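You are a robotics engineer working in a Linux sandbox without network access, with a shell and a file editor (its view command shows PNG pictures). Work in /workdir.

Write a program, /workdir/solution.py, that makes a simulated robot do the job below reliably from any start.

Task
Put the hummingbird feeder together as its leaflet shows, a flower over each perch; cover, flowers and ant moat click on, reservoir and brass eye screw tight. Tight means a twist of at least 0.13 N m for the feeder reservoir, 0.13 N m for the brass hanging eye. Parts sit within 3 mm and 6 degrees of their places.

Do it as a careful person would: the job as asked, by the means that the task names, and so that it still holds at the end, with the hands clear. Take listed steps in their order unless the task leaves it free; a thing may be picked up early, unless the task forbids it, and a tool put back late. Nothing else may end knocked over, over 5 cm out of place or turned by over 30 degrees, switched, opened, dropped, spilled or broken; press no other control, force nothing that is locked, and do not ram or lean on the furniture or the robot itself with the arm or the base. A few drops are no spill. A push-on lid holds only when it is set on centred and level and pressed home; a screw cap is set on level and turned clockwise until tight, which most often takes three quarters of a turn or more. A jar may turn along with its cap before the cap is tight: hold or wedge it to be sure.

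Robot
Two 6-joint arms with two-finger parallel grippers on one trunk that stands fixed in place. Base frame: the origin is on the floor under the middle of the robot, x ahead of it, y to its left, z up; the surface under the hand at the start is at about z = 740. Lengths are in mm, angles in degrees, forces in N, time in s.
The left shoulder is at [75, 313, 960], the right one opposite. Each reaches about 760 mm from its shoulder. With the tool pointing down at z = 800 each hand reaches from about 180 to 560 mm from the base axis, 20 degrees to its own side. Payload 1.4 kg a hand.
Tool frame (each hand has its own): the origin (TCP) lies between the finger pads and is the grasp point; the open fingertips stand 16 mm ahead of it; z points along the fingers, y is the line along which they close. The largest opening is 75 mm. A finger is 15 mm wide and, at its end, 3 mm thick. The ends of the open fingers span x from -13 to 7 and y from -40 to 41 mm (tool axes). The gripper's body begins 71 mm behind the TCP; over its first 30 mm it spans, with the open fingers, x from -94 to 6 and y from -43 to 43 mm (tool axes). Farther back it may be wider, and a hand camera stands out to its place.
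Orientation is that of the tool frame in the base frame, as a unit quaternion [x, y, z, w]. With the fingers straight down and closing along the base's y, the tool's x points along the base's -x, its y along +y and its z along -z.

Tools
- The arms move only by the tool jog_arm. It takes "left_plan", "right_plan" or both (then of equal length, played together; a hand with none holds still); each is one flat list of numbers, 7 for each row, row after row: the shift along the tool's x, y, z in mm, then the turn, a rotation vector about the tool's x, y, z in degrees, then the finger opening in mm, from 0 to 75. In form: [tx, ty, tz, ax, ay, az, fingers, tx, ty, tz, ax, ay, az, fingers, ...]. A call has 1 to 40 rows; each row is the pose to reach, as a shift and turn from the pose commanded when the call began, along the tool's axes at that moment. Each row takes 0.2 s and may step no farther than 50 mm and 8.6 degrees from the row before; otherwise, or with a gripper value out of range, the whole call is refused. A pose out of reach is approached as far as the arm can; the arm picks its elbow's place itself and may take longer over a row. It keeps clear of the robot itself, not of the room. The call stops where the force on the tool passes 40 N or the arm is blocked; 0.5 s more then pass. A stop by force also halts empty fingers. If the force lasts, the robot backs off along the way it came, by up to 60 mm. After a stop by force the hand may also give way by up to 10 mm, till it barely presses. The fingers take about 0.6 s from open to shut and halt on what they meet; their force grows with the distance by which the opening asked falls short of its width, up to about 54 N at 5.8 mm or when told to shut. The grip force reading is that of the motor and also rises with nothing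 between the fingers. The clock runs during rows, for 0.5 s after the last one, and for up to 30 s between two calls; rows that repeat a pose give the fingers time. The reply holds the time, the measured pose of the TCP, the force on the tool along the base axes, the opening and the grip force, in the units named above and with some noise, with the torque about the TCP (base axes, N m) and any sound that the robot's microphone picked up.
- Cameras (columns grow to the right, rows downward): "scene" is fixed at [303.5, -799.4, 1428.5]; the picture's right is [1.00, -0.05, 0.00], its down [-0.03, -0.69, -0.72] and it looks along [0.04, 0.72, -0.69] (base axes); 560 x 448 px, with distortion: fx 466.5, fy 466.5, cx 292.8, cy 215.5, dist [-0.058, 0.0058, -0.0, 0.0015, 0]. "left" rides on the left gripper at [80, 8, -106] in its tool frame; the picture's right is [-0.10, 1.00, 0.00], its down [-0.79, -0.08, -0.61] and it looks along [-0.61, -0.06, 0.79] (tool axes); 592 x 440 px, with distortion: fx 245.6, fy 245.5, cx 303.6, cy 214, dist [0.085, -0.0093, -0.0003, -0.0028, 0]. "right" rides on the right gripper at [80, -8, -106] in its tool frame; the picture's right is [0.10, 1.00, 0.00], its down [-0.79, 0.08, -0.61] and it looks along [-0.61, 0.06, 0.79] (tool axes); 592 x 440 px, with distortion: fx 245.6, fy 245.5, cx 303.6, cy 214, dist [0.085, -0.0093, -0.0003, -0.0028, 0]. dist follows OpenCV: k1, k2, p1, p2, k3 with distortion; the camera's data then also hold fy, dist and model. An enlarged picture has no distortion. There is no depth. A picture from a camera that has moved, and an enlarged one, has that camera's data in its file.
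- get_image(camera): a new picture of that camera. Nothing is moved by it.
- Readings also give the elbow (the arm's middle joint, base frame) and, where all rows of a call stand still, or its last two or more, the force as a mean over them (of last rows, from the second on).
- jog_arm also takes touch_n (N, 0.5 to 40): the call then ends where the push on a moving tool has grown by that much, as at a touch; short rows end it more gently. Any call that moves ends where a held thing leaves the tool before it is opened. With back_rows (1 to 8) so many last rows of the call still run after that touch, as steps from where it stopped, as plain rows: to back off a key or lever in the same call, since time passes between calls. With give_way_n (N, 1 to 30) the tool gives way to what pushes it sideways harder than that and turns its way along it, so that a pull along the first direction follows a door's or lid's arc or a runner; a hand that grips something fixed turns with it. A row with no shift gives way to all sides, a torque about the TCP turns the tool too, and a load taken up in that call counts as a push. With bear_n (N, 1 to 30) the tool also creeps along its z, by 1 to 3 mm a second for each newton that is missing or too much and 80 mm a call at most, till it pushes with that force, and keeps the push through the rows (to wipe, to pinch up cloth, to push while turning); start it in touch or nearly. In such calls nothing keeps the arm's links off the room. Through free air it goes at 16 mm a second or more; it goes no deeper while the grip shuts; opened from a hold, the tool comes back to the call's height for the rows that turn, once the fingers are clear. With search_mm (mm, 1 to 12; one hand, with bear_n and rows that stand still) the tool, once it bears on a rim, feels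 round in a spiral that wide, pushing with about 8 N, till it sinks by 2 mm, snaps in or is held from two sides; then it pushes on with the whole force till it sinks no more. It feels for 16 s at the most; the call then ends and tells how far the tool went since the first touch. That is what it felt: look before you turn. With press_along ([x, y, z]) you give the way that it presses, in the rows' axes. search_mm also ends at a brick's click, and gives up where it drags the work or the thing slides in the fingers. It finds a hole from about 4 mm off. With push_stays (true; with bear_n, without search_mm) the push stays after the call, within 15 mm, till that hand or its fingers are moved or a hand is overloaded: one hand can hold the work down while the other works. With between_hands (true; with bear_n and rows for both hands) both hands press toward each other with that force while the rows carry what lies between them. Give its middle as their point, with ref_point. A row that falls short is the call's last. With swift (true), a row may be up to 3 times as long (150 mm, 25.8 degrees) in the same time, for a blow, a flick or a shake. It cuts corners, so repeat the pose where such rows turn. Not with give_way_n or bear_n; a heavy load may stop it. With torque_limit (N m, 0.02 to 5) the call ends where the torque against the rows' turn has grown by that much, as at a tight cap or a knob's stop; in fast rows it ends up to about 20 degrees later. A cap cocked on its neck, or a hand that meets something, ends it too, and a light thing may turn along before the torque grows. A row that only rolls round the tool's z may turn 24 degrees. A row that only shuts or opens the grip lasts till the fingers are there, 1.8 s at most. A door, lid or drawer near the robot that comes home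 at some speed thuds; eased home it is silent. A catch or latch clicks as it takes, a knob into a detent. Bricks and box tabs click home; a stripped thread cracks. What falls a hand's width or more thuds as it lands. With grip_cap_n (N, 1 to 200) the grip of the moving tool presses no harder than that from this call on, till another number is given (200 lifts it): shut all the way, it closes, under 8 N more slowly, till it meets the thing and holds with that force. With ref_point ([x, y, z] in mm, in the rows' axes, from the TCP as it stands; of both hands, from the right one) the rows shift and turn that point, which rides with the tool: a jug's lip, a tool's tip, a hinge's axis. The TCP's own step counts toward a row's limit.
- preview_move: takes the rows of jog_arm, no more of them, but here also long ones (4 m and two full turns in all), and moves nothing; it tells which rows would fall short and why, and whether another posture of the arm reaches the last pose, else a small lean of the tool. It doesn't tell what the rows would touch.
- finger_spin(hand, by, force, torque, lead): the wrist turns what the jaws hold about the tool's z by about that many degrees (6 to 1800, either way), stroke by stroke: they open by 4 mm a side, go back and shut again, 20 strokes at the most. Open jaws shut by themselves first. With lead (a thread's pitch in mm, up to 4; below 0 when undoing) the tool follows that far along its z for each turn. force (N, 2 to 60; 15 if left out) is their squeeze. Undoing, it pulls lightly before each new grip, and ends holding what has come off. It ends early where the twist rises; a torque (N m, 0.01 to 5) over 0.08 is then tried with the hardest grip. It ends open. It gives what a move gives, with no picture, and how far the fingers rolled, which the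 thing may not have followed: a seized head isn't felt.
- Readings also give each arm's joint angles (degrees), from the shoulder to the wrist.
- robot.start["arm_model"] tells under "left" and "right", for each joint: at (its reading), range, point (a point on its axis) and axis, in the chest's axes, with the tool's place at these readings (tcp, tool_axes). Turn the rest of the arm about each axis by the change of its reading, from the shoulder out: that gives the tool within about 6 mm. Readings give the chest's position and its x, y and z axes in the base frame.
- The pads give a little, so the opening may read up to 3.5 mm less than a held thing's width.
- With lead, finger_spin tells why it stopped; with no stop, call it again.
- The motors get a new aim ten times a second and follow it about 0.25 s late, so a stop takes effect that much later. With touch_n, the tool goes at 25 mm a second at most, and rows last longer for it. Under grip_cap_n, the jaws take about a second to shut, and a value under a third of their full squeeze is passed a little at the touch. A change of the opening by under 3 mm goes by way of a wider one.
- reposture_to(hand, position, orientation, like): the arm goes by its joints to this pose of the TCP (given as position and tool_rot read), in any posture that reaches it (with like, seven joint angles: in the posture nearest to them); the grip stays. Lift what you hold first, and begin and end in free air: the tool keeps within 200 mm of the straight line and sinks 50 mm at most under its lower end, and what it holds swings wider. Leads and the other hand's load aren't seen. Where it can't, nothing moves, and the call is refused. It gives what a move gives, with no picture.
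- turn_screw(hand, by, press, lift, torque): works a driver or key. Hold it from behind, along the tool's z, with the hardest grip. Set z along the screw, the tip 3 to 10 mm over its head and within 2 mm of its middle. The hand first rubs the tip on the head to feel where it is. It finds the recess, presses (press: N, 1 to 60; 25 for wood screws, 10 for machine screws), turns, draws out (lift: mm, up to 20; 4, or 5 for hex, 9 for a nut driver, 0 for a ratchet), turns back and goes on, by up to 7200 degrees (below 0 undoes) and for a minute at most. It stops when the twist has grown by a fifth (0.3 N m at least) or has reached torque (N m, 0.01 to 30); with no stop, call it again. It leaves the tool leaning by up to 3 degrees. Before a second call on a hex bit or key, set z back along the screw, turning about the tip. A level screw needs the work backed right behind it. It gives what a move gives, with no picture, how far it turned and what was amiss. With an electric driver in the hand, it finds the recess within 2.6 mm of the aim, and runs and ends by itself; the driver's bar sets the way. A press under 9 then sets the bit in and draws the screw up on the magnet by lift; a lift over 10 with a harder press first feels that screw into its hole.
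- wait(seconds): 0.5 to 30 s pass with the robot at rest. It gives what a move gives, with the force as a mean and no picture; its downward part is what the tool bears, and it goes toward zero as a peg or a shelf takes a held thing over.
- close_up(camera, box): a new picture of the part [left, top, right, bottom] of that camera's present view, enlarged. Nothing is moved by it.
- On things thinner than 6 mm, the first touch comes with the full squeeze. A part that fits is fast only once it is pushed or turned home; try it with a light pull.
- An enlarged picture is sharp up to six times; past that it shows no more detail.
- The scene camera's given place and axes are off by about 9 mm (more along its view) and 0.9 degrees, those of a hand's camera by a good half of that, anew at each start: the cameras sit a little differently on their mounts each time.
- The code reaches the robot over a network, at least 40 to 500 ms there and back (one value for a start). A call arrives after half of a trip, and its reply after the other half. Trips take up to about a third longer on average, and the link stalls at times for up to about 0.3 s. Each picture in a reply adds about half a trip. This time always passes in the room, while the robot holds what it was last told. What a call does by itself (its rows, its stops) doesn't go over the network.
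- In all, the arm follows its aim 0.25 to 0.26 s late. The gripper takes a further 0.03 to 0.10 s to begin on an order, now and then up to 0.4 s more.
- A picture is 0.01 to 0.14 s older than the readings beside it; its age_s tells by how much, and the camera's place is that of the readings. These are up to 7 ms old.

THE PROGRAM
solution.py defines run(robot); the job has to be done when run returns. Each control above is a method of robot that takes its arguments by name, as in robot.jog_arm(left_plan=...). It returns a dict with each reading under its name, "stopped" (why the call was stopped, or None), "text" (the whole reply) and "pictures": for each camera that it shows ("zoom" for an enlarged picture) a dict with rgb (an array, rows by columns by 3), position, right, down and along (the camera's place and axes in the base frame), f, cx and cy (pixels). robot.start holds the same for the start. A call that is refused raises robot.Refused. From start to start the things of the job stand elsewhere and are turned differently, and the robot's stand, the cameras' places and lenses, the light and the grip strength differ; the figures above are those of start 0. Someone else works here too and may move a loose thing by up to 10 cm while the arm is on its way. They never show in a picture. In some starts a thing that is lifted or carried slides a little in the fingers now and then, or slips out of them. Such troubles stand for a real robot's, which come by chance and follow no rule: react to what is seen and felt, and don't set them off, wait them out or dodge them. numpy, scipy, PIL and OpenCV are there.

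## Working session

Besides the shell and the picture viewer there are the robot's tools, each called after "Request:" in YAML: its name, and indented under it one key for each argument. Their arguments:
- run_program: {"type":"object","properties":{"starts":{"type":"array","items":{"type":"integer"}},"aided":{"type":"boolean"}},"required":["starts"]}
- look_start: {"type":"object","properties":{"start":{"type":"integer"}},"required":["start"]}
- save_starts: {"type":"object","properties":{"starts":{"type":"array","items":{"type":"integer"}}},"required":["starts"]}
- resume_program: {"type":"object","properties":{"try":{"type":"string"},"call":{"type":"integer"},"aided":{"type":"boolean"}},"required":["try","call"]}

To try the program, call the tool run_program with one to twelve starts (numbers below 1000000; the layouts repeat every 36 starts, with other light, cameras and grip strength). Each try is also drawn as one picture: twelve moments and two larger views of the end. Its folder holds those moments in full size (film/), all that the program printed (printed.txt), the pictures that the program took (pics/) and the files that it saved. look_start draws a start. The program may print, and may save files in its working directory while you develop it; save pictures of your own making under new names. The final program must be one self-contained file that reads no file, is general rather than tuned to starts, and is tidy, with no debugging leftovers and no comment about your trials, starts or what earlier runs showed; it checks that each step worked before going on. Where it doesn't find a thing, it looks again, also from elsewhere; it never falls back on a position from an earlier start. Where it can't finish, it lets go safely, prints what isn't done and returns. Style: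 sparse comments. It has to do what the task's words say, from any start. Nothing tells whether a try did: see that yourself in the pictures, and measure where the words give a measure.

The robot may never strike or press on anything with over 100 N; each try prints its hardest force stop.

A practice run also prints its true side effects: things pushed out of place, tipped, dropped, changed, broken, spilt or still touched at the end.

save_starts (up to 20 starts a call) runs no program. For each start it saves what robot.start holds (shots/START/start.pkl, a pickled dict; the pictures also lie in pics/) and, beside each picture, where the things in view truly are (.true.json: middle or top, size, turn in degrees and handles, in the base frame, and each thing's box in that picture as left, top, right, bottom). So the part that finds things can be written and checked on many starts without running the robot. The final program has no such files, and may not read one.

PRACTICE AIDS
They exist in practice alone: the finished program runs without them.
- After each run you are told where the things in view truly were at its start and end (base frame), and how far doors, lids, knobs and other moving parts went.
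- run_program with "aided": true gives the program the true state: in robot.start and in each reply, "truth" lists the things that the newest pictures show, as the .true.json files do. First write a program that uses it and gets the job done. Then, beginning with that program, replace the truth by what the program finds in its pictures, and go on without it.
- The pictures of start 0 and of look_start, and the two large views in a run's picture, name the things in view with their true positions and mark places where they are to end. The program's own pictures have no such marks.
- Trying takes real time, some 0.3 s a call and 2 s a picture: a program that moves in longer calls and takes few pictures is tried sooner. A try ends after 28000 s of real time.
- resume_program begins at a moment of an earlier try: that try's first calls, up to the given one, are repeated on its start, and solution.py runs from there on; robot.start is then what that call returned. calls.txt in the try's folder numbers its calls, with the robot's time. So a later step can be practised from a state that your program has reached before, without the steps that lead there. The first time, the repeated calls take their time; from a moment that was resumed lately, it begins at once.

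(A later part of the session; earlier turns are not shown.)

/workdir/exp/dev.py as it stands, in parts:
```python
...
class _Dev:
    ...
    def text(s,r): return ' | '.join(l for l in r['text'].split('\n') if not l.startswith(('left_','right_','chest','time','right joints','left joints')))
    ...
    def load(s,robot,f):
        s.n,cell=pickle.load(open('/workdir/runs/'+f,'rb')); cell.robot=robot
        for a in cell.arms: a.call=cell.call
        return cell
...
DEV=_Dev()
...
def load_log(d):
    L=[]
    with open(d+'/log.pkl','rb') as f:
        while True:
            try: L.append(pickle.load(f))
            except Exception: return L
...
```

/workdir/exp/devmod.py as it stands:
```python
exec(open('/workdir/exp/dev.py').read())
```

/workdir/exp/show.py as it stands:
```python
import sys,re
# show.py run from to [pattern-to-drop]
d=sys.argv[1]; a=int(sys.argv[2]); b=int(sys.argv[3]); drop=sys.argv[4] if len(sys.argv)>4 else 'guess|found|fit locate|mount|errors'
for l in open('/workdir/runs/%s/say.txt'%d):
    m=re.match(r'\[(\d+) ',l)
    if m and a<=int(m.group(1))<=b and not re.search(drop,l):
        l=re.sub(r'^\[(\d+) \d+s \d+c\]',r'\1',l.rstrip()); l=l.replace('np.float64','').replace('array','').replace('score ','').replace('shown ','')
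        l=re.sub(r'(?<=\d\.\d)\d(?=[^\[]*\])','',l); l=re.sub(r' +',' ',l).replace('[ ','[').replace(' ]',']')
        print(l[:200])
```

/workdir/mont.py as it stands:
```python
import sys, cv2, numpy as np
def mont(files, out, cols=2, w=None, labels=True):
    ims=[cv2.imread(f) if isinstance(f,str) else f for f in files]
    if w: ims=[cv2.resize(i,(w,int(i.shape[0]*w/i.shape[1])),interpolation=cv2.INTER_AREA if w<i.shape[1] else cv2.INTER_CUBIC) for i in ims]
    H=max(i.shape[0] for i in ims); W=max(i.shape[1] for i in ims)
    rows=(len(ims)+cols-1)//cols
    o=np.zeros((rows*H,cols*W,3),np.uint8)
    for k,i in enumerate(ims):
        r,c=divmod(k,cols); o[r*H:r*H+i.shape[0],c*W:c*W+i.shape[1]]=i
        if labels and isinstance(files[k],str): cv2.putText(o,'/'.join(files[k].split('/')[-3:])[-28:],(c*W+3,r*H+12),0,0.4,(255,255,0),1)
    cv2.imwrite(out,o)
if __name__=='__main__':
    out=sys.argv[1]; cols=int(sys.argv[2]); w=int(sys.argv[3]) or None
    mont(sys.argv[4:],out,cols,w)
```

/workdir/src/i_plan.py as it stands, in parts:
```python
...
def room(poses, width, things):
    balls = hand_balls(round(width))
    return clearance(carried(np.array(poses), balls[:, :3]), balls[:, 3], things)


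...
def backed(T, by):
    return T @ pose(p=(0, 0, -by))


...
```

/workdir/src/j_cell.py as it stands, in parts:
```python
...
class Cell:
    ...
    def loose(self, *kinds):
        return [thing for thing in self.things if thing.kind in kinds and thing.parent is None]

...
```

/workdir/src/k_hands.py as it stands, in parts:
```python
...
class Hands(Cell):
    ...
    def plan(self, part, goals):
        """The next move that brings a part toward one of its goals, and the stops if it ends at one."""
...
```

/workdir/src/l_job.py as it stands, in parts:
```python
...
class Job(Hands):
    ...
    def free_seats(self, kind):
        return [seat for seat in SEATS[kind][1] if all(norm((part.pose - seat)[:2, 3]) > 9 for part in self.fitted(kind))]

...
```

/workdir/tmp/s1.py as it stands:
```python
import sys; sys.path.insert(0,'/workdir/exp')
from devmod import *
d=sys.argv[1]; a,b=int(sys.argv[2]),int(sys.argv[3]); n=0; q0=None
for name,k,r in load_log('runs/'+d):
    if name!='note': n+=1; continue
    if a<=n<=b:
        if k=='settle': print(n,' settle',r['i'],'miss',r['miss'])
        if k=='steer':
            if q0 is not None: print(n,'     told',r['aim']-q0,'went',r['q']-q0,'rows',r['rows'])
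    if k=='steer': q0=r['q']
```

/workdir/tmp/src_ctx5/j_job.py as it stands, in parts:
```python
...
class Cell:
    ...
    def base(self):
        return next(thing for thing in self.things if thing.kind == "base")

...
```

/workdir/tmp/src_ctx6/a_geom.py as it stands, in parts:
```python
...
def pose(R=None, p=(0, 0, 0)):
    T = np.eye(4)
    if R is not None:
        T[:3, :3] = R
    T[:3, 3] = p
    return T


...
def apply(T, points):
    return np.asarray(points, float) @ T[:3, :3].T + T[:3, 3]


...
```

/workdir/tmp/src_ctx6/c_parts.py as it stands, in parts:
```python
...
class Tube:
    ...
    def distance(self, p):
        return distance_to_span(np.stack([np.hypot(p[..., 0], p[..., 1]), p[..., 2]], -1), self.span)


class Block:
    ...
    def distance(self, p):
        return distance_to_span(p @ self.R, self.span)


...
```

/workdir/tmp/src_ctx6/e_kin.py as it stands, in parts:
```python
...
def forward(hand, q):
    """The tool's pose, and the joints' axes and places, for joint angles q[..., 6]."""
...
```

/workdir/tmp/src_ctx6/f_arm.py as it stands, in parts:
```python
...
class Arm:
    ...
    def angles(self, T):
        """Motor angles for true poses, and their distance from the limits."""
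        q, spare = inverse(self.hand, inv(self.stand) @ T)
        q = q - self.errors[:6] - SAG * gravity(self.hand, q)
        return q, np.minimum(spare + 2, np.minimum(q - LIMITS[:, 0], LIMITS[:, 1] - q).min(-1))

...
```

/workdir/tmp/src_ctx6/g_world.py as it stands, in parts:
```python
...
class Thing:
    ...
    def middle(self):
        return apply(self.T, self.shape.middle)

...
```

```bash
cd /workdir; python3 mont.py tmp/m.png 4 420 runs/043_start2/dbg/{293_base,590_held_perch,591_base}.jpg runs/043_start11/dbg/{181_held_perch,184_base,201_held_perch,202_base,247_held_perch}.jpg;  python3 tmp/s1.py 043_start2 288 298; python3 exp/show.py 043_start2 610 700 'fit|hold' | cut -c1-150; python3 exp/show.py 043_start11 250 290 'fit|hold' | cut -c1-150
```

```text
289      told [ 0.78  3.46  2.62 -6.44  1.47  0.41] went [ 0.31  0.41  1.2  -1.65  0.1   0.14] rows 4
289  settle 0 miss [  3.83   7.82 -13.14   1.28  -0.86   0.08]
290      told [ 0.23  3.71  0.71 -4.57  0.68  0.14] went [ 0.05  0.76  0.02 -0.25  0.01 -0.05] rows 2
290  settle 1 miss [ 4.68  8.94 -8.21  1.75 -1.09  0.03]
291      told [ 0.09  2.93  0.35 -5.72  1.28  0.09] went [-0.2  -0.04  0.04 -1.14  0.04  0.01] rows 2
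291  settle 2 miss [ 2.47  4.38 -8.    0.78 -0.62  0.02]
292      told [ 0.15  4.25  0.15 -3.29  1.44  0.04] went [-0.1   1.16 -0.04  0.    0.05 -0.05] rows 2
292  settle 3 miss [ 3.98  7.6  -0.9   1.75 -1.09  0.03]
293  settle 0 miss [ 5.5  12.41  0.    2.49 -1.34  0.05]
294      told [ 0.13  1.27  0.58 -4.66 -1.34  0.04] went [-0.   -0.12  0.03 -0.18 -0.9  -0.02] rows 2
294  settle 1 miss [ 6.19  7.99  0.    2.02 -1.92  0.01]
295      told [ 0.07  0.7   0.28 -3.5   1.91  0.03] went [-0.06 -0.06  0.01  0.11  0.51 -0.03] rows 2
295  settle 2 miss [ 5.33  9.05  0.    2.24 -1.75  0.08]
296      told [ 0.07  0.38  0.14 -4.99  1.5   0.03] went [ 0.01 -0.02 -0.04 -0.1   0.15  0.06] rows 2
296  settle 3 miss [ 4.71  8.96  0.    2.25 -1.6   0.08]
297      told [ 0.03  0.2   0.09 -4.85  1.45 -0.02] went [-0.06 -0.   -0.01 -0.14 -0.01 -0.02] rows 2
297  settle 4 miss [ 4.08  8.5   0.    2.13 -1.54  0.14]
298      told [ 0.04  2.75  0.04 -0.44  0.4   0.  ] went [ 0.1   0.12  0.03  1.6  -0.18 -0.02] rows 4
616 peck perch [1.2 -0.7] ray 137 [2.1 0.9 15.8] [1.9 0.5 14.7] [1.8 0.3 14.1] F [-0.8 -2.7 8.]
625 peck perch [1. -1.] ray 137 [2.3 1.1 16.3] [2.0 0.6 14.6] [2.0 0.5 14.3] F [-2. -2.5 7.5]
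634 peck perch [1. -1.] ray 137 [1.7 0.2 15.3] [0.7 -1.4 11.3] [0.8 -1.3 10.9] F [0.6 -0.1 6.8]
643 peck perch [-1.2 0.2] ray 137 [-0.9 -0.1 13.1] [-1.5 -1.0 11.0] [-1.6 -1.2 10.7] F [-2.1 -0.6 5.6]
653 peck perch [-1.5 0.7] ray 137 [-0.5 1.5 13.5] [-2.1 0.6 11.0] [-2.0 0.9 10.6] F [-0.6 -1.5 6.7]
663 peck perch [1.2 -0.5] ray 137 [2.1 0.7 14.6] [1.2 -0.8 10.7] [1.3 -0.6 10.3] F [-0.9 -0.3 7.4]
672 peck perch [-1. 0.5] ray 137 [0.2 2.4 15.8] [-1.1 0.0 10.9] [-1.0 0.2 10.5] F [0.5 -0.9 7.]
683 peck perch [-1. 1.7] ray 137 [0.3 4.0 16.4] [-1.2 1.9 10.9] [-1.1 2.2 10.6] F [0.8 -0.4 6.6]
695 set down perch [253. -172.] [-4.9 -1.1 -0.7 -0.1 0.9 -0.1] [-0.1 -1.5 6.5]
699 end
254 peck perch [-1. 1.] ray -44 [0.2 2.7 15.4] [-0.2 2.2 14.0] [-0.3 2.1 13.7] F [-0.4 -1.6 4.3]
264 peck perch [-1. 0.7] ray -44 [-0.2 1.6 14.8] [-0.2 1.6 13.8] [-0.4 1.4 13.4] F [-1.2 -0.4 5.2]
275 peck perch [-1.2 0.7] ray -44 [-0.0 1.9 15.0] [-0.5 1.3 12.4] [-1.4 0.3 9.6] [-0.9 0.8 9.4] F [0.2 1.1 6.4]
283 peck perch [1.2 -0.2] ray -44 [2.5 1.0 15.9] [1.1 -0.4 10.4] [1.2 -0.4 10.0] F [0.4 0.7 6.1]
```

View /workdir/tmp/m.png

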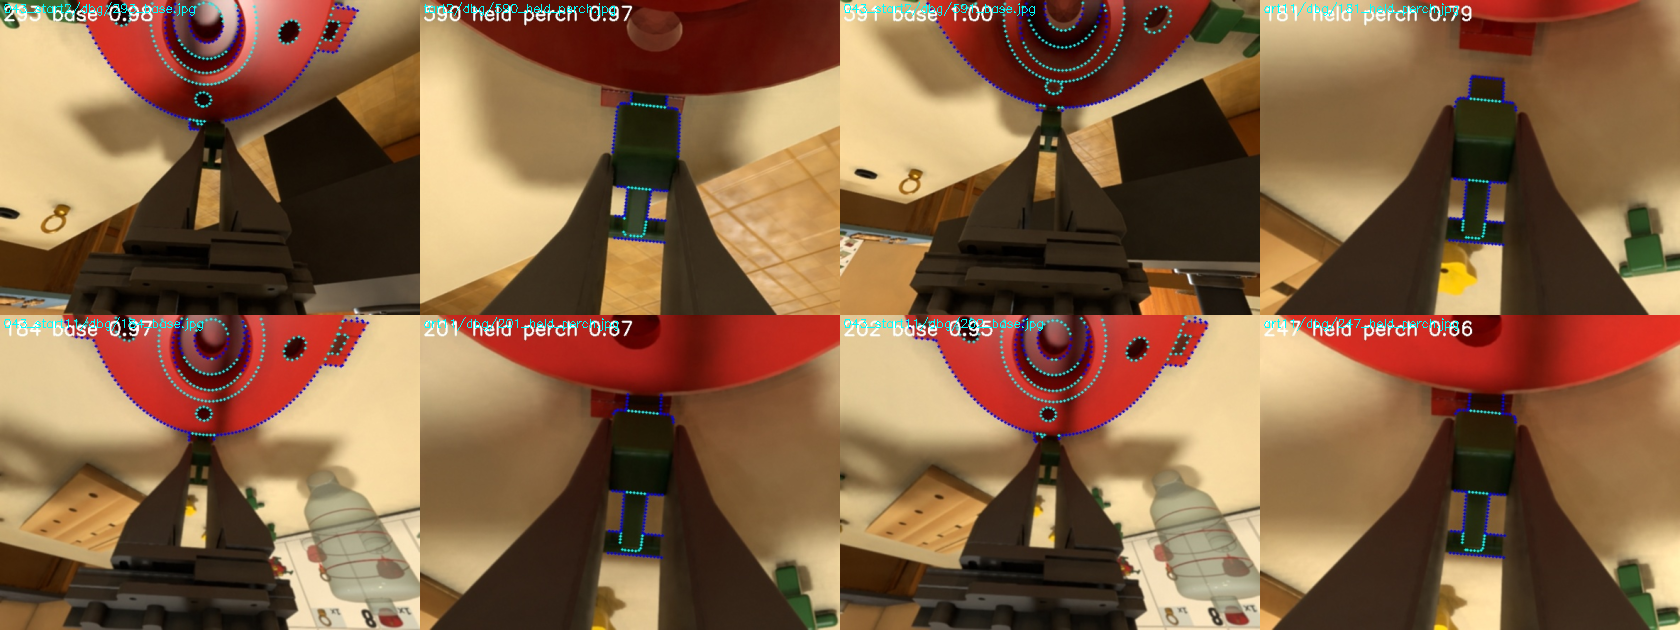

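```bash
cd /workdir; cat > exp/calls.py <<'E'
import sys; sys.path.insert(0,'/workdir/exp')
from devmod import *
d=sys.argv[1]; a,b=int(sys.argv[2]),int(sys.argv[3]); n=int(sys.argv[4]) if len(sys.argv)>4 else 0
for name,k,r in load_log('runs/'+d):
    if name=='note': continue
    n+=1
    if a<=n<=b:
        h=k.get('hand') or k.get('camera') or ('left' if 'left_plan' in k else 'right')
        print(n,name,h,DEV.text(r)[:260],*([r[h+'_position'],np.array(r[h+'_joint angles'])[JOINTS],'F',r[h+'_wrist_force'],'M',r[h+'_ft_torque'],r[h+'_width']] if h+'_position' in r else []))
E
python3 exp/calls.py 043_start2 285 298; python3 exp/show.py 043_start11 405 550 'guess|found|shows|fit|peck' | cut -c1-220; python3 exp/show.py 043_start2 70 160 'guess|found|shows|fit (cov|held)|peck' | cut -c1-220
```

```text
285 reposture_to right  [243.5, 47.5, 815.3] [ 64.7  34.2  97.5  44.2  81.9 -68.5] F [0.7, 0.5, -0.3] M [-0.05, -0.03, 0.01] 12.9
286 jog_arm right  [245.5, 51.7, 814.8] [ 64.7  34.3  97.5  43.1  81.9 -68.5] F [0.1, 0.4, 0.5] M [-0.04, 0.04, 0.0] 12.9
287 close_up right 3.44 times; it has an f, cx and cy of its own
288 close_up right 1.07 times; it has an f, cx and cy of its own
289 jog_arm right right hand out of reach, approached as far as the arm can: row 2 (row 2: the arm would meet the robot's body; short by 8.0 mm and 1.0 degrees) [243.0, 51.0, 807.5] [ 65.   34.7  98.7  41.5  82.  -68.4] F [0.0, 0.9, 1.4] M [-0.01, 0.04, 0.0] 12.9
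290 jog_arm right  [242.3, 50.1, 802.6] [ 65.   35.5  98.7  41.2  82.  -68.4] F [-0.3, -1.1, 1.4] M [-0.01, 0.01, 0.01] 12.9
291 jog_arm right  [245.6, 53.6, 802.7] [ 64.8  35.4  98.7  40.1  82.1 -68.4] F [-0.4, -0.2, 1.6] M [-0.04, 0.04, -0.02] 12.9
292 jog_arm right  [245.1, 50.6, 795.3] [ 64.7  36.6  98.7  40.1  82.1 -68.5] F [-1.2, -1.8, 1.2] M [0.0, 0.0, -0.02] 12.9
293 close_up right 1.07 times; it has an f, cx and cy of its own
294 jog_arm right  [243.2, 52.7, 795.7] [ 64.7  36.4  98.7  39.9  81.2 -68.5] F [0.5, 0.6, 0.1] M [-0.06, 0.0, -0.02] 12.9
295 jog_arm right  [244.9, 51.4, 796.3] [ 64.7  36.4  98.7  40.   81.7 -68.5] F [0.3, 1.4, -1.2] M [-0.02, -0.03, 0.04] 12.9
296 jog_arm right  [245.5, 52.0, 796.7] [ 64.7  36.4  98.7  39.9  81.9 -68.5] F [-1.0, 0.1, 0.4] M [0.0, 0.02, 0.02] 12.8
297 jog_arm right  [246.1, 52.4, 796.7] [ 64.6  36.4  98.7  39.8  81.9 -68.5] F [-0.1, 1.6, -0.8] M [-0.01, 0.01, -0.04] 12.8
298 jog_arm right  [241.8, 46.2, 795.6] [ 64.7  36.5  98.7  41.4  81.7 -68.5] F [-0.7, -0.9, 0.0] M [0.05, 0.01, -0.02] 12.8
409 ===== perch
413 plan perch [242. -112. 747.] tilt 23 cost 11.4 right lean 30 w 14 open 36 tool 7 > 7 VIA [252. -397.]
421 at grasp [-0.3 0.9 0.3 -1.3 -0.5 0.1]
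423 gripped 13.0 of 14.0
433 set down perch [252. -397.] [-1.9 -1.6 1.4 -0.7 0.2 0.0] [0.6 1.7 11.]
441 plan perch [240. -416. 748.] tilt 21 cost 1.9 right lean 0 w 14 open 36 tool 21 > 0
441 route right spare 5.6 ends -7.5 stops 1
480 survey errors bas 13 boa 9 sta 7 lea 5 per 5 per 8 per 3 flo 12 flo 6 flo 4 flo 14 gas 4 res 5 moa 3 eye 9
480 ===== perch
484 plan perch [583. -35. 742.] tilt 22 cost 18.3 right lean -20 w 14 open 36 tool 29 > 2 VIA [372. -441.]
495 at grasp [-3.2 -0.9 -1.0 -1.9 0.5 -0.2]
497 gripped 12.6 of 14.0
506 set down perch [372. -441.] [-3.5 1.1 -0.9 -0.1 0.3 0.0] [-1.2 0.3 3.9]
512 plan perch [352. -455. 747.] tilt 22 cost 1.9 right lean 0 w 14 open 36 tool 22 > 0
520 at grasp [0.6 0.5 0.1 -0.1 0.2 0.4]
522 gripped 12.9 of 14.0
527 hold 0.68, other 0.72
536 push 2 [-0.5 -0.8 -0.2 0.1 -0.0 -0.5] [0.9 1.2 6.8] 0
542 ===== perch
545 plan perch [254. -242. 747.] tilt 24 cost 4.6 right lean -10 w 14 open 36 tool 14 > 10
545 route right spare 10.5 ends -3.8 stops 1
547 end
70 fit locate base 0.97 1.00 [-2.6 1.0 -2.7 1.0 0.3 90.1]
73 fit locate base 0.99 0.86 [-0.7 -2.6 -0.4 -0.5 -0.5 89.8]
73 errors left [-0.0 0.2 -0.1 -5.9 -1.1 0.6 0.4 -0.0 0.1 0.1 0.1 0.0 -16.4 2.1 3.3 0.3 -0.4 0.]
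73 survey errors bas 10 boa 9 sta 7 lea 12 cov 4 per 12 per 5 per 10 per 14 flo 12 flo 13 flo 9 flo 9 gas 9 res 13 moa 11 eye 8
73 move base [315. 0.] 11.7 for 13.6 []
73 plan base [407. -32. 754.] tilt 0 cost 0.1 right lean 0 w 3.2 open 25.2 tool 0 > 0
77 fit base 0.94 0.90 [1.2 0.0 -0.1 0.2 -0.2 -0.0]
81 fit base 0.95 0.87 [-0.4 3.9 -0.9 0.2 0.0 0.6]
85 at grasp [0.5 4.4 -15.3 2.3 0.0 0.3]
87 gripped 0.0 of 3.2
92 fit locate base 0.96 1.00 [0.7 1.5 0.5 -0.1 -0.1 87.8]
92 plan base [408. -28. 754.] tilt 0 cost 0.1 right lean 0 w 3.2 open 25.2 tool 0 > 0
95 fit base 0.94 0.90 [1.3 -1.3 0.2 -0.0 0.1 -0.1]
98 fit base 0.94 0.89 [0.2 0.2 0.3 -0. 0.0 -0.0]
101 at grasp [0.1 0.4 0.9 0.1 -0.2 0.0]
103 gripped 3.2 of 3.2
112 set down base [315. 0.] [-1.6 -1.0 -0.0 -0.0 0.4 0.0] [-0.5 0. 5.8]
118 fit locate base 0.25 0.99 [13.4 -14.1 -0.7 0.1 0.7 75.5]
118 TROUBLE the base is not where it was locate:112 < examine:142 < move_base:162 < arrange:275 < step:283 < assemble:312
154 fit locate base 0.96 1.00 [13.3 5.2 -0.0 -0.0 -0.2 89.9]
155 survey errors bas 11 boa 9 sta 8 lea 12 cov 5 per 10 per 10 per 13 per 13 flo 12 flo 10 flo 13 flo 11 gas 10 res 14 moa 10 eye 10
155 base stays 2.3
155 ===== cover
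159 fit locate cover 0.92 1.00 [8.6 4.0 -1.0 0.2 -0.5 3.3]
159 plan cover [326. 238. 756.] tilt 0 cost 0.6 left lean 0 w 42 open 64 tool 0 > 0
```

```bash
cd /workdir; grep -h TROUBLE runs/043_start{11,6,7,16}/say.txt | cut -c1-220; cat > tmp/r1.py <<'E'
import sys; sys.path.insert(0,'/workdir/exp')
from devmod import *
import glob
def dist(T): 
    d=SOLIDS["robot"][0].distance(apply(T,CORNERS[:,:3])-UP*TABLE)-CORNERS[:,3]; return round(d.min(),1),int(d.argmin())
for d in sorted(glob.glob('runs/04[23]_*')):
    n=0; L=load_log(d); ok=[]
    for i,(name,k,r) in enumerate(L):
        if name=='note': continue
        n+=1
        if name=='jog_arm':
            st=L[i+1][2] if i+1<len(L) and L[i+1][1]=='steer' else None
            if not st: continue
            T=forward(st['hand'],st['aim'])[0]
            if 'out of reach' in r['text']: print(d[5:],n,dist(T),T[:3,3],DEV.text(r)[60:190])
            else: ok.append(dist(T)+(n,))
        if name=='reposture_to': ok.append(dist(pose(Rotation.from_quat(k['orientation']).as_matrix(),k['position']))+(-n,))
    print(d[5:],'ok',[(float(a),b,c) for a,b,c in sorted(ok)[:4]])
E
python3 tmp/r1.py; python3 exp/calls.py 043_start2 78 86; python3 mont.py tmp/m.png 4 420 runs/043_start2/dbg/{081_base,086_at,118_locate_base}.jpg runs/043_start16/dbg/*locate_base.jpg | tail -1; ls runs/043_start16/dbg | tail -32 | tr '\n' ' '
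```

```text
[286 343s 37c] TROUBLE the perch did not find its hole enter:90 < fit_part:107 < step:287 < assemble:312
[441 557s 87c] TROUBLE reposture_to was refused: it found no way there; nothing moved call:28 < jump:88 < travel:50 < fetch:119 < fit_part:104 < step:287
[545 690s 117c] TROUBLE reposture_to was refused: it found no way there; nothing moved call:28 < jump:88 < travel:50 < fetch:119 < fit_part:104 < step:287
[529 685s 70c] TROUBLE the flower did not find its hole enter:90 < fit_part:107 < step:287 < assemble:312
[721 944s 117c] TROUBLE no way was found to take the flower plan:108 < fetch:117 < fit_part:104 < step:287 < assemble:312
[796 1062s 137c] TROUBLE the flower is not where it was locate:112 < sight:86 < take:34 < fetch:125 < fit_part:104 < step:287
[453 594s 74c] TROUBLE there is no place for the flower set_aside:141 < fetch:129 < fit_part:104 < step:287 < assemble:312
[455 600s 75c] TROUBLE there is no place for the flower set_aside:141 < clear_hands:296 < assemble:308
[457 603s 76c] TROUBLE there is no place for the flower set_aside:141 < clear_hands:296 < assemble:308
[360 376s 50c] TROUBLE the flower is not where it was locate:112 < examine:142 < fetch:116 < fit_part:104 < step:287 < assemble:312
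[677 775s 112c] TROUBLE the base is not where it was locate:112 < sight:86 < tighten:253 < fit_part:119 < step:287 < assemble:312
[723 823s 121c] TROUBLE the base is not to be seen find_base:181 < survey:210 < assemble:309
042_start12 ok [(5.7, 4, 393), (7.2, 4, 392), (8.0, 4, 391), (9.2, 4, 390)]
042_start16 ok [(7.3, 0, 202), (15.3, 0, 200), (15.3, 0, 203), (15.3, 0, 204)]
042_start2 ok [(23.4, 2, -86), (23.4, 2, 87), (25.9, 2, 89), (26.1, 2, 92)]
042_start6 ok [(8.6, 4, -142), (8.6, 4, 143), (12.2, 4, 150), (12.2, 4, 151)]
043_start11 ok [(-3.2, 4, 292), (-0.1, 4, 294), (1.4, 4, 295), (1.4, 4, 296)]
043_start12 ok [(3.4, 4, 311), (5.0, 4, 310), (5.3, 4, 306), (5.9, 4, 309)]
043_start16 ok [(9.1, 0, 586), (9.5, 0, 202), (11.8, 0, 182), (12.0, 0, 181)]
043_start2 289 (np.float64(-14.5), 4) [244.61  52.64 783.01] ow 2 (row 2: the arm would meet the robot's body; short by 8.0 mm and 1.0 degrees)
043_start2 306 (np.float64(-14.8), 4) [238.16  35.49 773.81] ow 4 (row 4: the arm would meet the robot's body; short by 8.0 mm and 1.0 degrees)
043_start2 ok [(-16.9, 4, 325), (-16.8, 4, 345), (-16.7, 4, 334), (-16.6, 4, 316)]
043_start6 ok [(6.6, 4, -144), (6.6, 4, 145), (11.8, 4, 151), (11.8, 4, 153)]
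043_start7 ok [(0.3, 1, 403), (4.2, 1, 404), (4.6, 1, 406), (4.6, 1, 408)]
78 jog_arm right  [340.5, -56.5, 785.6] [ 47.3  37.5 101.1  40.8  90.9 -61.4] F [-1.3, -0.3, 4.2] M [-0.02, 0.04, -0.01] 24.8
79 jog_arm right  [341.2, -55.2, 785.2] [ 47.4  37.5 101.1  40.4  90.8 -61.4] F [-2.0, -1.9, 4.9] M [-0.08, -0.05, 0.01] 24.8
80 jog_arm right  [340.9, -55.0, 784.9] [ 47.4  37.5 101.1  40.4  90.8 -61.4] F [-2.4, -2.2, 6.1] M [-0.04, -0.03, 0.0] 24.8
81 close_up right 1.41 times; it has an f, cx and cy of its own
82 jog_arm right  [342.1, -50.7, 784.4] [ 48.   38.1 100.4  40.3  91.5 -61.4] F [-3.1, -2.6, 10.3] M [-0.06, -0.06, -0.02] 24.7
83 jog_arm right  [342.0, -50.7, 783.8] [ 48.   38.2 100.3  40.4  91.5 -61.4] F [-4.4, -2.9, 13.8] M [0.0, -0.13, -0.04] 24.7
84 jog_arm right  [342.4, -50.7, 783.0] [ 48.2  38.7  99.9  40.7  92.  -61.1] F [-4.8, -2.9, 19.4] M [-0.02, -0.21, 0.0] 24.5
85 jog_arm right  [342.8, -51.2, 783.7] [ 48.2  38.7  99.8  40.9  92.1 -61.1] F [-3.5, -2.4, 14.8] M [-0.02, -0.15, -0.02] 24.7
86 close_up right 1.38 times; it has an f, cx and cy of its own
562_base.jpg 577_base.jpg 578_seated_flower.jpg 582_locate_gasket.jpg 585_gasket.jpg 588_gasket.jpg 591_at.jpg 594_held_gasket.jpg 597_held_gasket.jpg 598_base.jpg 600_base.jpg 607_base.jpg 608_seated_gasket.jpg 611_locate_reservoir.jpg 614_reservoir.jpg 617_reservoir.jpg 620_at.jpg 623_held_reservoir.jpg 626_held_reservoir.jpg 627_base.jpg 631_base.jpg 640_base.jpg 644_base.jpg 652_base.jpg 656_base.jpg 664_base.jpg 668_base.jpg 676_base.jpg 677_locate_base.jpg 717_locate_base.jpg 720_locate_base.jpg 723_locate_base.jpg 
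```

```bash
cd /workdir; cat > tmp/r2.py <<'E'
import sys; sys.path.insert(0,'/workdir/exp')
from devmod import *
for f in ('043_start11/state_441.pkl','043_start11/state_545.pkl'):
    c=DEV.load(None,f); part=min(c.loose('perch'),key=lambda p:norm(p.middle-c.base.middle)) if '545' in f else [p for p in c.loose('perch') if p.middle[1]<-400 and p.middle[0]<300][0]
    seats=c.base.T@np.array(c.free_seats('perch')); p,via=c.plan(part,seats); arm=p.arm
    print('now q',arm.q,arm.T[:3,3])
    for by in (55,30,0):
        T=backed(part.T@p.grasp.T,by); q,sp=arm.angles(T); M,_,pl=forward(arm.hand,q)
        print(by,T[:3,3],M[:3,3],'x',M[:3,0],'q',q,[ (s.distance(apply(M,CORNERS[:,:3])-UP*TABLE)-CORNERS[:,3]).round(0) for s in SOLIDS['robot'][:2]],'cam',apply(M,(89,0,-119)))
    print([(t.kind,round(room([backed(part.T@p.grasp.T,55)],36,[t]),1)) for t in c.things if room([backed(part.T@p.grasp.T,55)],36,[t])<25], 'start',[(t.kind,round(room([arm.T],75,[t]),1)) for t in c.things if room([arm.T],75,[t])<25])
E
python3 tmp/r2.py; python3 mont.py tmp/m.png 4 420 runs/043_start2/dbg/118_locate_base.jpg runs/043_start16/dbg/{608_seated_gasket,626_held_reservoir,640_base,668_base,676_base,677_locate_base,717_locate_base}.jpg; python3 exp/show.py 043_start16 578 730 'guess |found|at grasp' | cut -c1-150
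```

```text
[441 0s 2c] plan perch [ 240. -416.  748.] tilt 21 cost 1.9 right lean 0 w 14 open 36 tool 21 > 0 
now q [-37.73  11.93 131.42  35.62  90.34  22.08] [ 253.13 -428.08  818.46]
55 [ 234.02 -425.81  821.29] [ 229.97 -427.32  818.14] x [0.42 0.84 0.34] q [-60.32  13.59 136.9   38.7   72.45  55.29] [array([ 92.,   7.,  77.,  55., 100.]), array([ 67.,  44., 110., 107., 151.])] cam [ 245.34 -385.89  960.01]
30 [ 238.53 -418.06  797.95] [ 234.65 -419.36  795.06] x [0.42 0.84 0.34] q [-58.44  17.33 139.68  31.56  72.09  57.23] [array([82.,  9., 78., 47., 96.]), array([ 71.,  40., 108.,  99., 145.])] cam [ 249.83 -377.96  936.97]
0 [ 243.94 -408.77  769.95] [ 240.28 -409.81  767.4 ] x [0.42 0.84 0.34] q [-56.1   22.76 142.25  22.76  71.66  59.66] [array([75., 14., 80., 38., 91.]), array([ 76.,  36., 107.,  94., 141.])] cam [ 255.22 -368.46  909.35]
[('robot', np.float64(9.5))] start []
[545 0s 2c] plan perch [ 254. -242.  747.] tilt 24 cost 4.6 right lean -10 w 14 open 36 tool 14 > 10 
now q [ 25.43   8.28 134.74  34.57  90.19 -22.79] [ 265.91 -225.11  819.61]
55 [ 252.79 -237.31  823.39] [ 253.91 -228.68  824.25] x [ 0.27 -0.94  0.22] q [ 41.32   5.08 141.87  37.02 102.36 -64.71] [array([109., 105.,  38.,  80.,  11.]), array([ 88., 111.,  40., 126.,  68.])] cam [ 267.44 -287.53  960.03]
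30 [ 254.12 -243.    799.09] [ 255.22 -234.35  800.12] x [ 0.27 -0.94  0.22] q [ 40.01   9.45 144.67  29.57 102.5  -66.03] [array([ 98., 104.,  35.,  81.,  12.]), array([ 90., 111.,  41., 123.,  63.])] cam [ 268.68 -293.08  935.96]
0 [ 255.71 -249.83  769.92] [ 256.8  -241.14  771.21] x [ 0.27 -0.94  0.22] q [ 38.41  15.81 147.23  20.32 102.66 -67.66] [array([ 89., 106.,  37.,  83.,  14.]), array([ 91., 112.,  43., 121.,  60.])] cam [ 270.19 -299.74  907.11]
[('robot', np.float64(15.2))] start [('robot', np.float64(23.5))]
578 fit seated flower 0.93 0.88 [0.4 -0.3 1.0 0.8 -0.3 0.4]
578 shows flower 0.75 0.84
578 base stays 0.5
578 ===== gasket
582 fit locate gasket 0.93 1.00 [3.0 4.4 1.7 0.6 -0.4 1.1]
582 plan gasket [281. 437. 744.] tilt 0 cost 1.7 left lean 0 w 29 open 51 tool 0 > 0
585 fit gasket 0.96 1.00 [-1.7 -0.6 1.4 0.2 -0.1 0.2]
588 fit gasket 0.98 1.00 [0.3 0.6 0.9 0.4 -0.1 0.2]
592 gripped 27.9 of 29.0
594 fit held gasket 0.96 0.81 [-1.0 -0.6 -1.0 -0.5 -0.8 0.0]
597 fit held gasket 0.98 0.81 [0.0 -0.0 -0.0 0.4 0.2 0.0]
598 fit base 0.97 0.60 [1.6 1.4 -0.6 0.1 -0.1 0.3]
600 fit base 0.94 0.55 [-0.5 -2.0 -0.3 -0.0 0.1 -0.1]
602 peck gasket [0. 0.] ray 33 [1.8 -1. 22.9] [0.0 -0.5 19.0] F [-0.1 1. 2.3]
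607 fit base 0.92 0.66 [2.2 -3.2 0.5 0.0 -0.0 -0.4]
608 fit seated gasket 0.00 0.00 [0. 0. 0. 0. 0. 0.]
608 shows gasket 0.48 0.70
608 base stays 0.7
608 ===== reservoir
611 fit locate reservoir 0.84 1.00 [-3.3 -6.1 -0.5 -0.0 0.5 -5.0]
611 plan reservoir [494. 357. 802.] tilt 0 cost 0.7 left lean 0 w 56 open 75 tool 0 > 0
614 fit reservoir 0.81 1.00 [-0.6 1.3 0.3 -0.2 -0.1 -1.4]
617 fit reservoir 0.78 1.00 [2.4 0.9 0.4 -0.1 -0.4 1.3]
621 gripped 54.9 of 56.0
623 hold 0.71, other 0.71
623 fit held reservoir 0.71 0.89 [0.3 0.7 0.3 -1.1 0.3 -0.2]
626 fit held reservoir 0.78 0.90 [0.3 0.4 0.0 -0.3 0.1 -0.0]
627 fit base 0.92 0.47 [2.1 1.0 0.1 -0. -0.3 0.1]
631 fit base 0.91 0.49 [-1.0 -2.6 0.4 -0.1 -0.1 -0.3]
633 peck reservoir [0. 0.] ray 44 [1.3 -0.7 16.9] [-1.4 0.9 10.0] F [-0.5 0.8 0.]
634 push 5 [-2.6 1.7 5.4 0.5 1.0 -0.2] [0.4 0. 3.8] 0
635 HEARD pop
636 HEARD snap
638 HEARD pop
638 stroke reservoir 209 of [210] False [-0.8 -0.3 13.6] [-0.4 -0.1 0.0]
639 HEARD snap
640 fit base 0.92 0.36 [-3.7 -0.1 -0.5 -0.3 0.5 1.0]
641 turned 209 False
644 fit base 0.92 0.47 [-1.5 0.1 0.2 0.1 -0.1 -0.5]
646 regrip reservoir span 220 width 54.3 of 56.0 True
649 HEARD pop
650 stroke reservoir 219 of [220] False [3. -0.6 14.] [-0.1 0.5 0.0]
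651 HEARD snap
652 fit base 0.96 0.42 [-0.9 -0.2 -0.8 -0.5 0.1 0.2]
653 turned 428 False
656 fit base 0.87 0.46 [-1.6 -0.0 0.4 0. 0.2 -0.3]
658 regrip reservoir span 220 width 54.6 of 56.0 True
662 stroke reservoir 219 of [220] False [-1.3 2.5 13.9] [-0.6 -0.0 0.0]
664 fit base 0.95 0.42 [0.8 -0.2 -0.2 -0.4 0.0 0.2]
665 turned 647 False
668 fit base 0.93 0.48 [0.7 1.2 0.4 0.0 -0.1 -0.1]
670 regrip reservoir span 210 width 54.6 of 56.0 True
672 stroke reservoir 87 of [210] True [1.6 0.7 1.4] [0.0 0.1 -0.1]
674 stroke reservoir 2 of [30] True [0.9 0.3 3.2] [0.0 -0.1 -0.1]
676 fit base 0.36 0.44 [-0.0 -0.7 0.6 -0.5 -0.1 -1.1]
677 fit locate base 0.18 0.52 [-25.1 14.6 5.0 -0.2 -0.3 9.7]
677 TROUBLE the base is not where it was locate:112 < sight:86 < tighten:253 < fit_part:119 < step:287 < assemble:312
713 base guesses [((0.29), ([356., 83.])), ((0.28), ([353., 71.])), ((0.25), ([349., 70.])), ((0.18), ([350., 81.]))]
717 fit locate base 0.36 0.44 [1.5 -4.3 1.1 0.4 -1.4 0.9]
720 fit locate base 0.42 0.49 [2.8 4.4 3.3 -0.7 -1.9 1.2]
723 fit locate base 0.34 0.49 [6.1 6.0 -0.0 0.6 -0.9 0.7]
723 TROUBLE the base is not to be seen find_base:181 < survey:210 < assemble:309
725 end
```

```bash
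cd /workdir; wc src/*.py; ls exp; ls runs | tail -15; cat exp/devmod.py
```

```text
   105    285   2093 src/a_geom.py
   121    768   5548 src/b_mesh.py
   118    920   6374 src/c_parts.py
   228   1590  11687 src/d_vision.py
    66    501   3213 src/e_kin.py
   219   1310  10735 src/f_arm.py
   111    597   4880 src/g_world.py
   218   1500  11776 src/h_find.py
   382   2834  19952 src/i_plan.py
   267   1640  14353 src/j_cell.py
   164    922   7926 src/k_hands.py
   327   1869  16268 src/l_job.py
  2326  14736 114805 total
__pycache__
an1.py
an10.py
an11.py
an12.py
an13.py
an14.py
an15.py
an16.py
an17.py
an18.py
an2.py
an3.py
an4.py
an5.py
an6.py
an7.py
an8.py
an9.py
cal1.py
cal2.py
cal3.py
cal4.py
calls.py
dev.py
devmod.py
ed.py
fingerfit.py
landing.py
lays.py
lib0.py
models.py
pecks.py
plot.py
shapefit.py
show.py
steps.py
sv.py
tr.py
tt.py
vz.py
037_start16
038_start16
039_start16
040_start16
041_start16
042_start12
042_start16
042_start2
042_start6
043_start11
043_start12
043_start16
043_start2
043_start6
043_start7
exec(open('/workdir/exp/dev.py').read())
```

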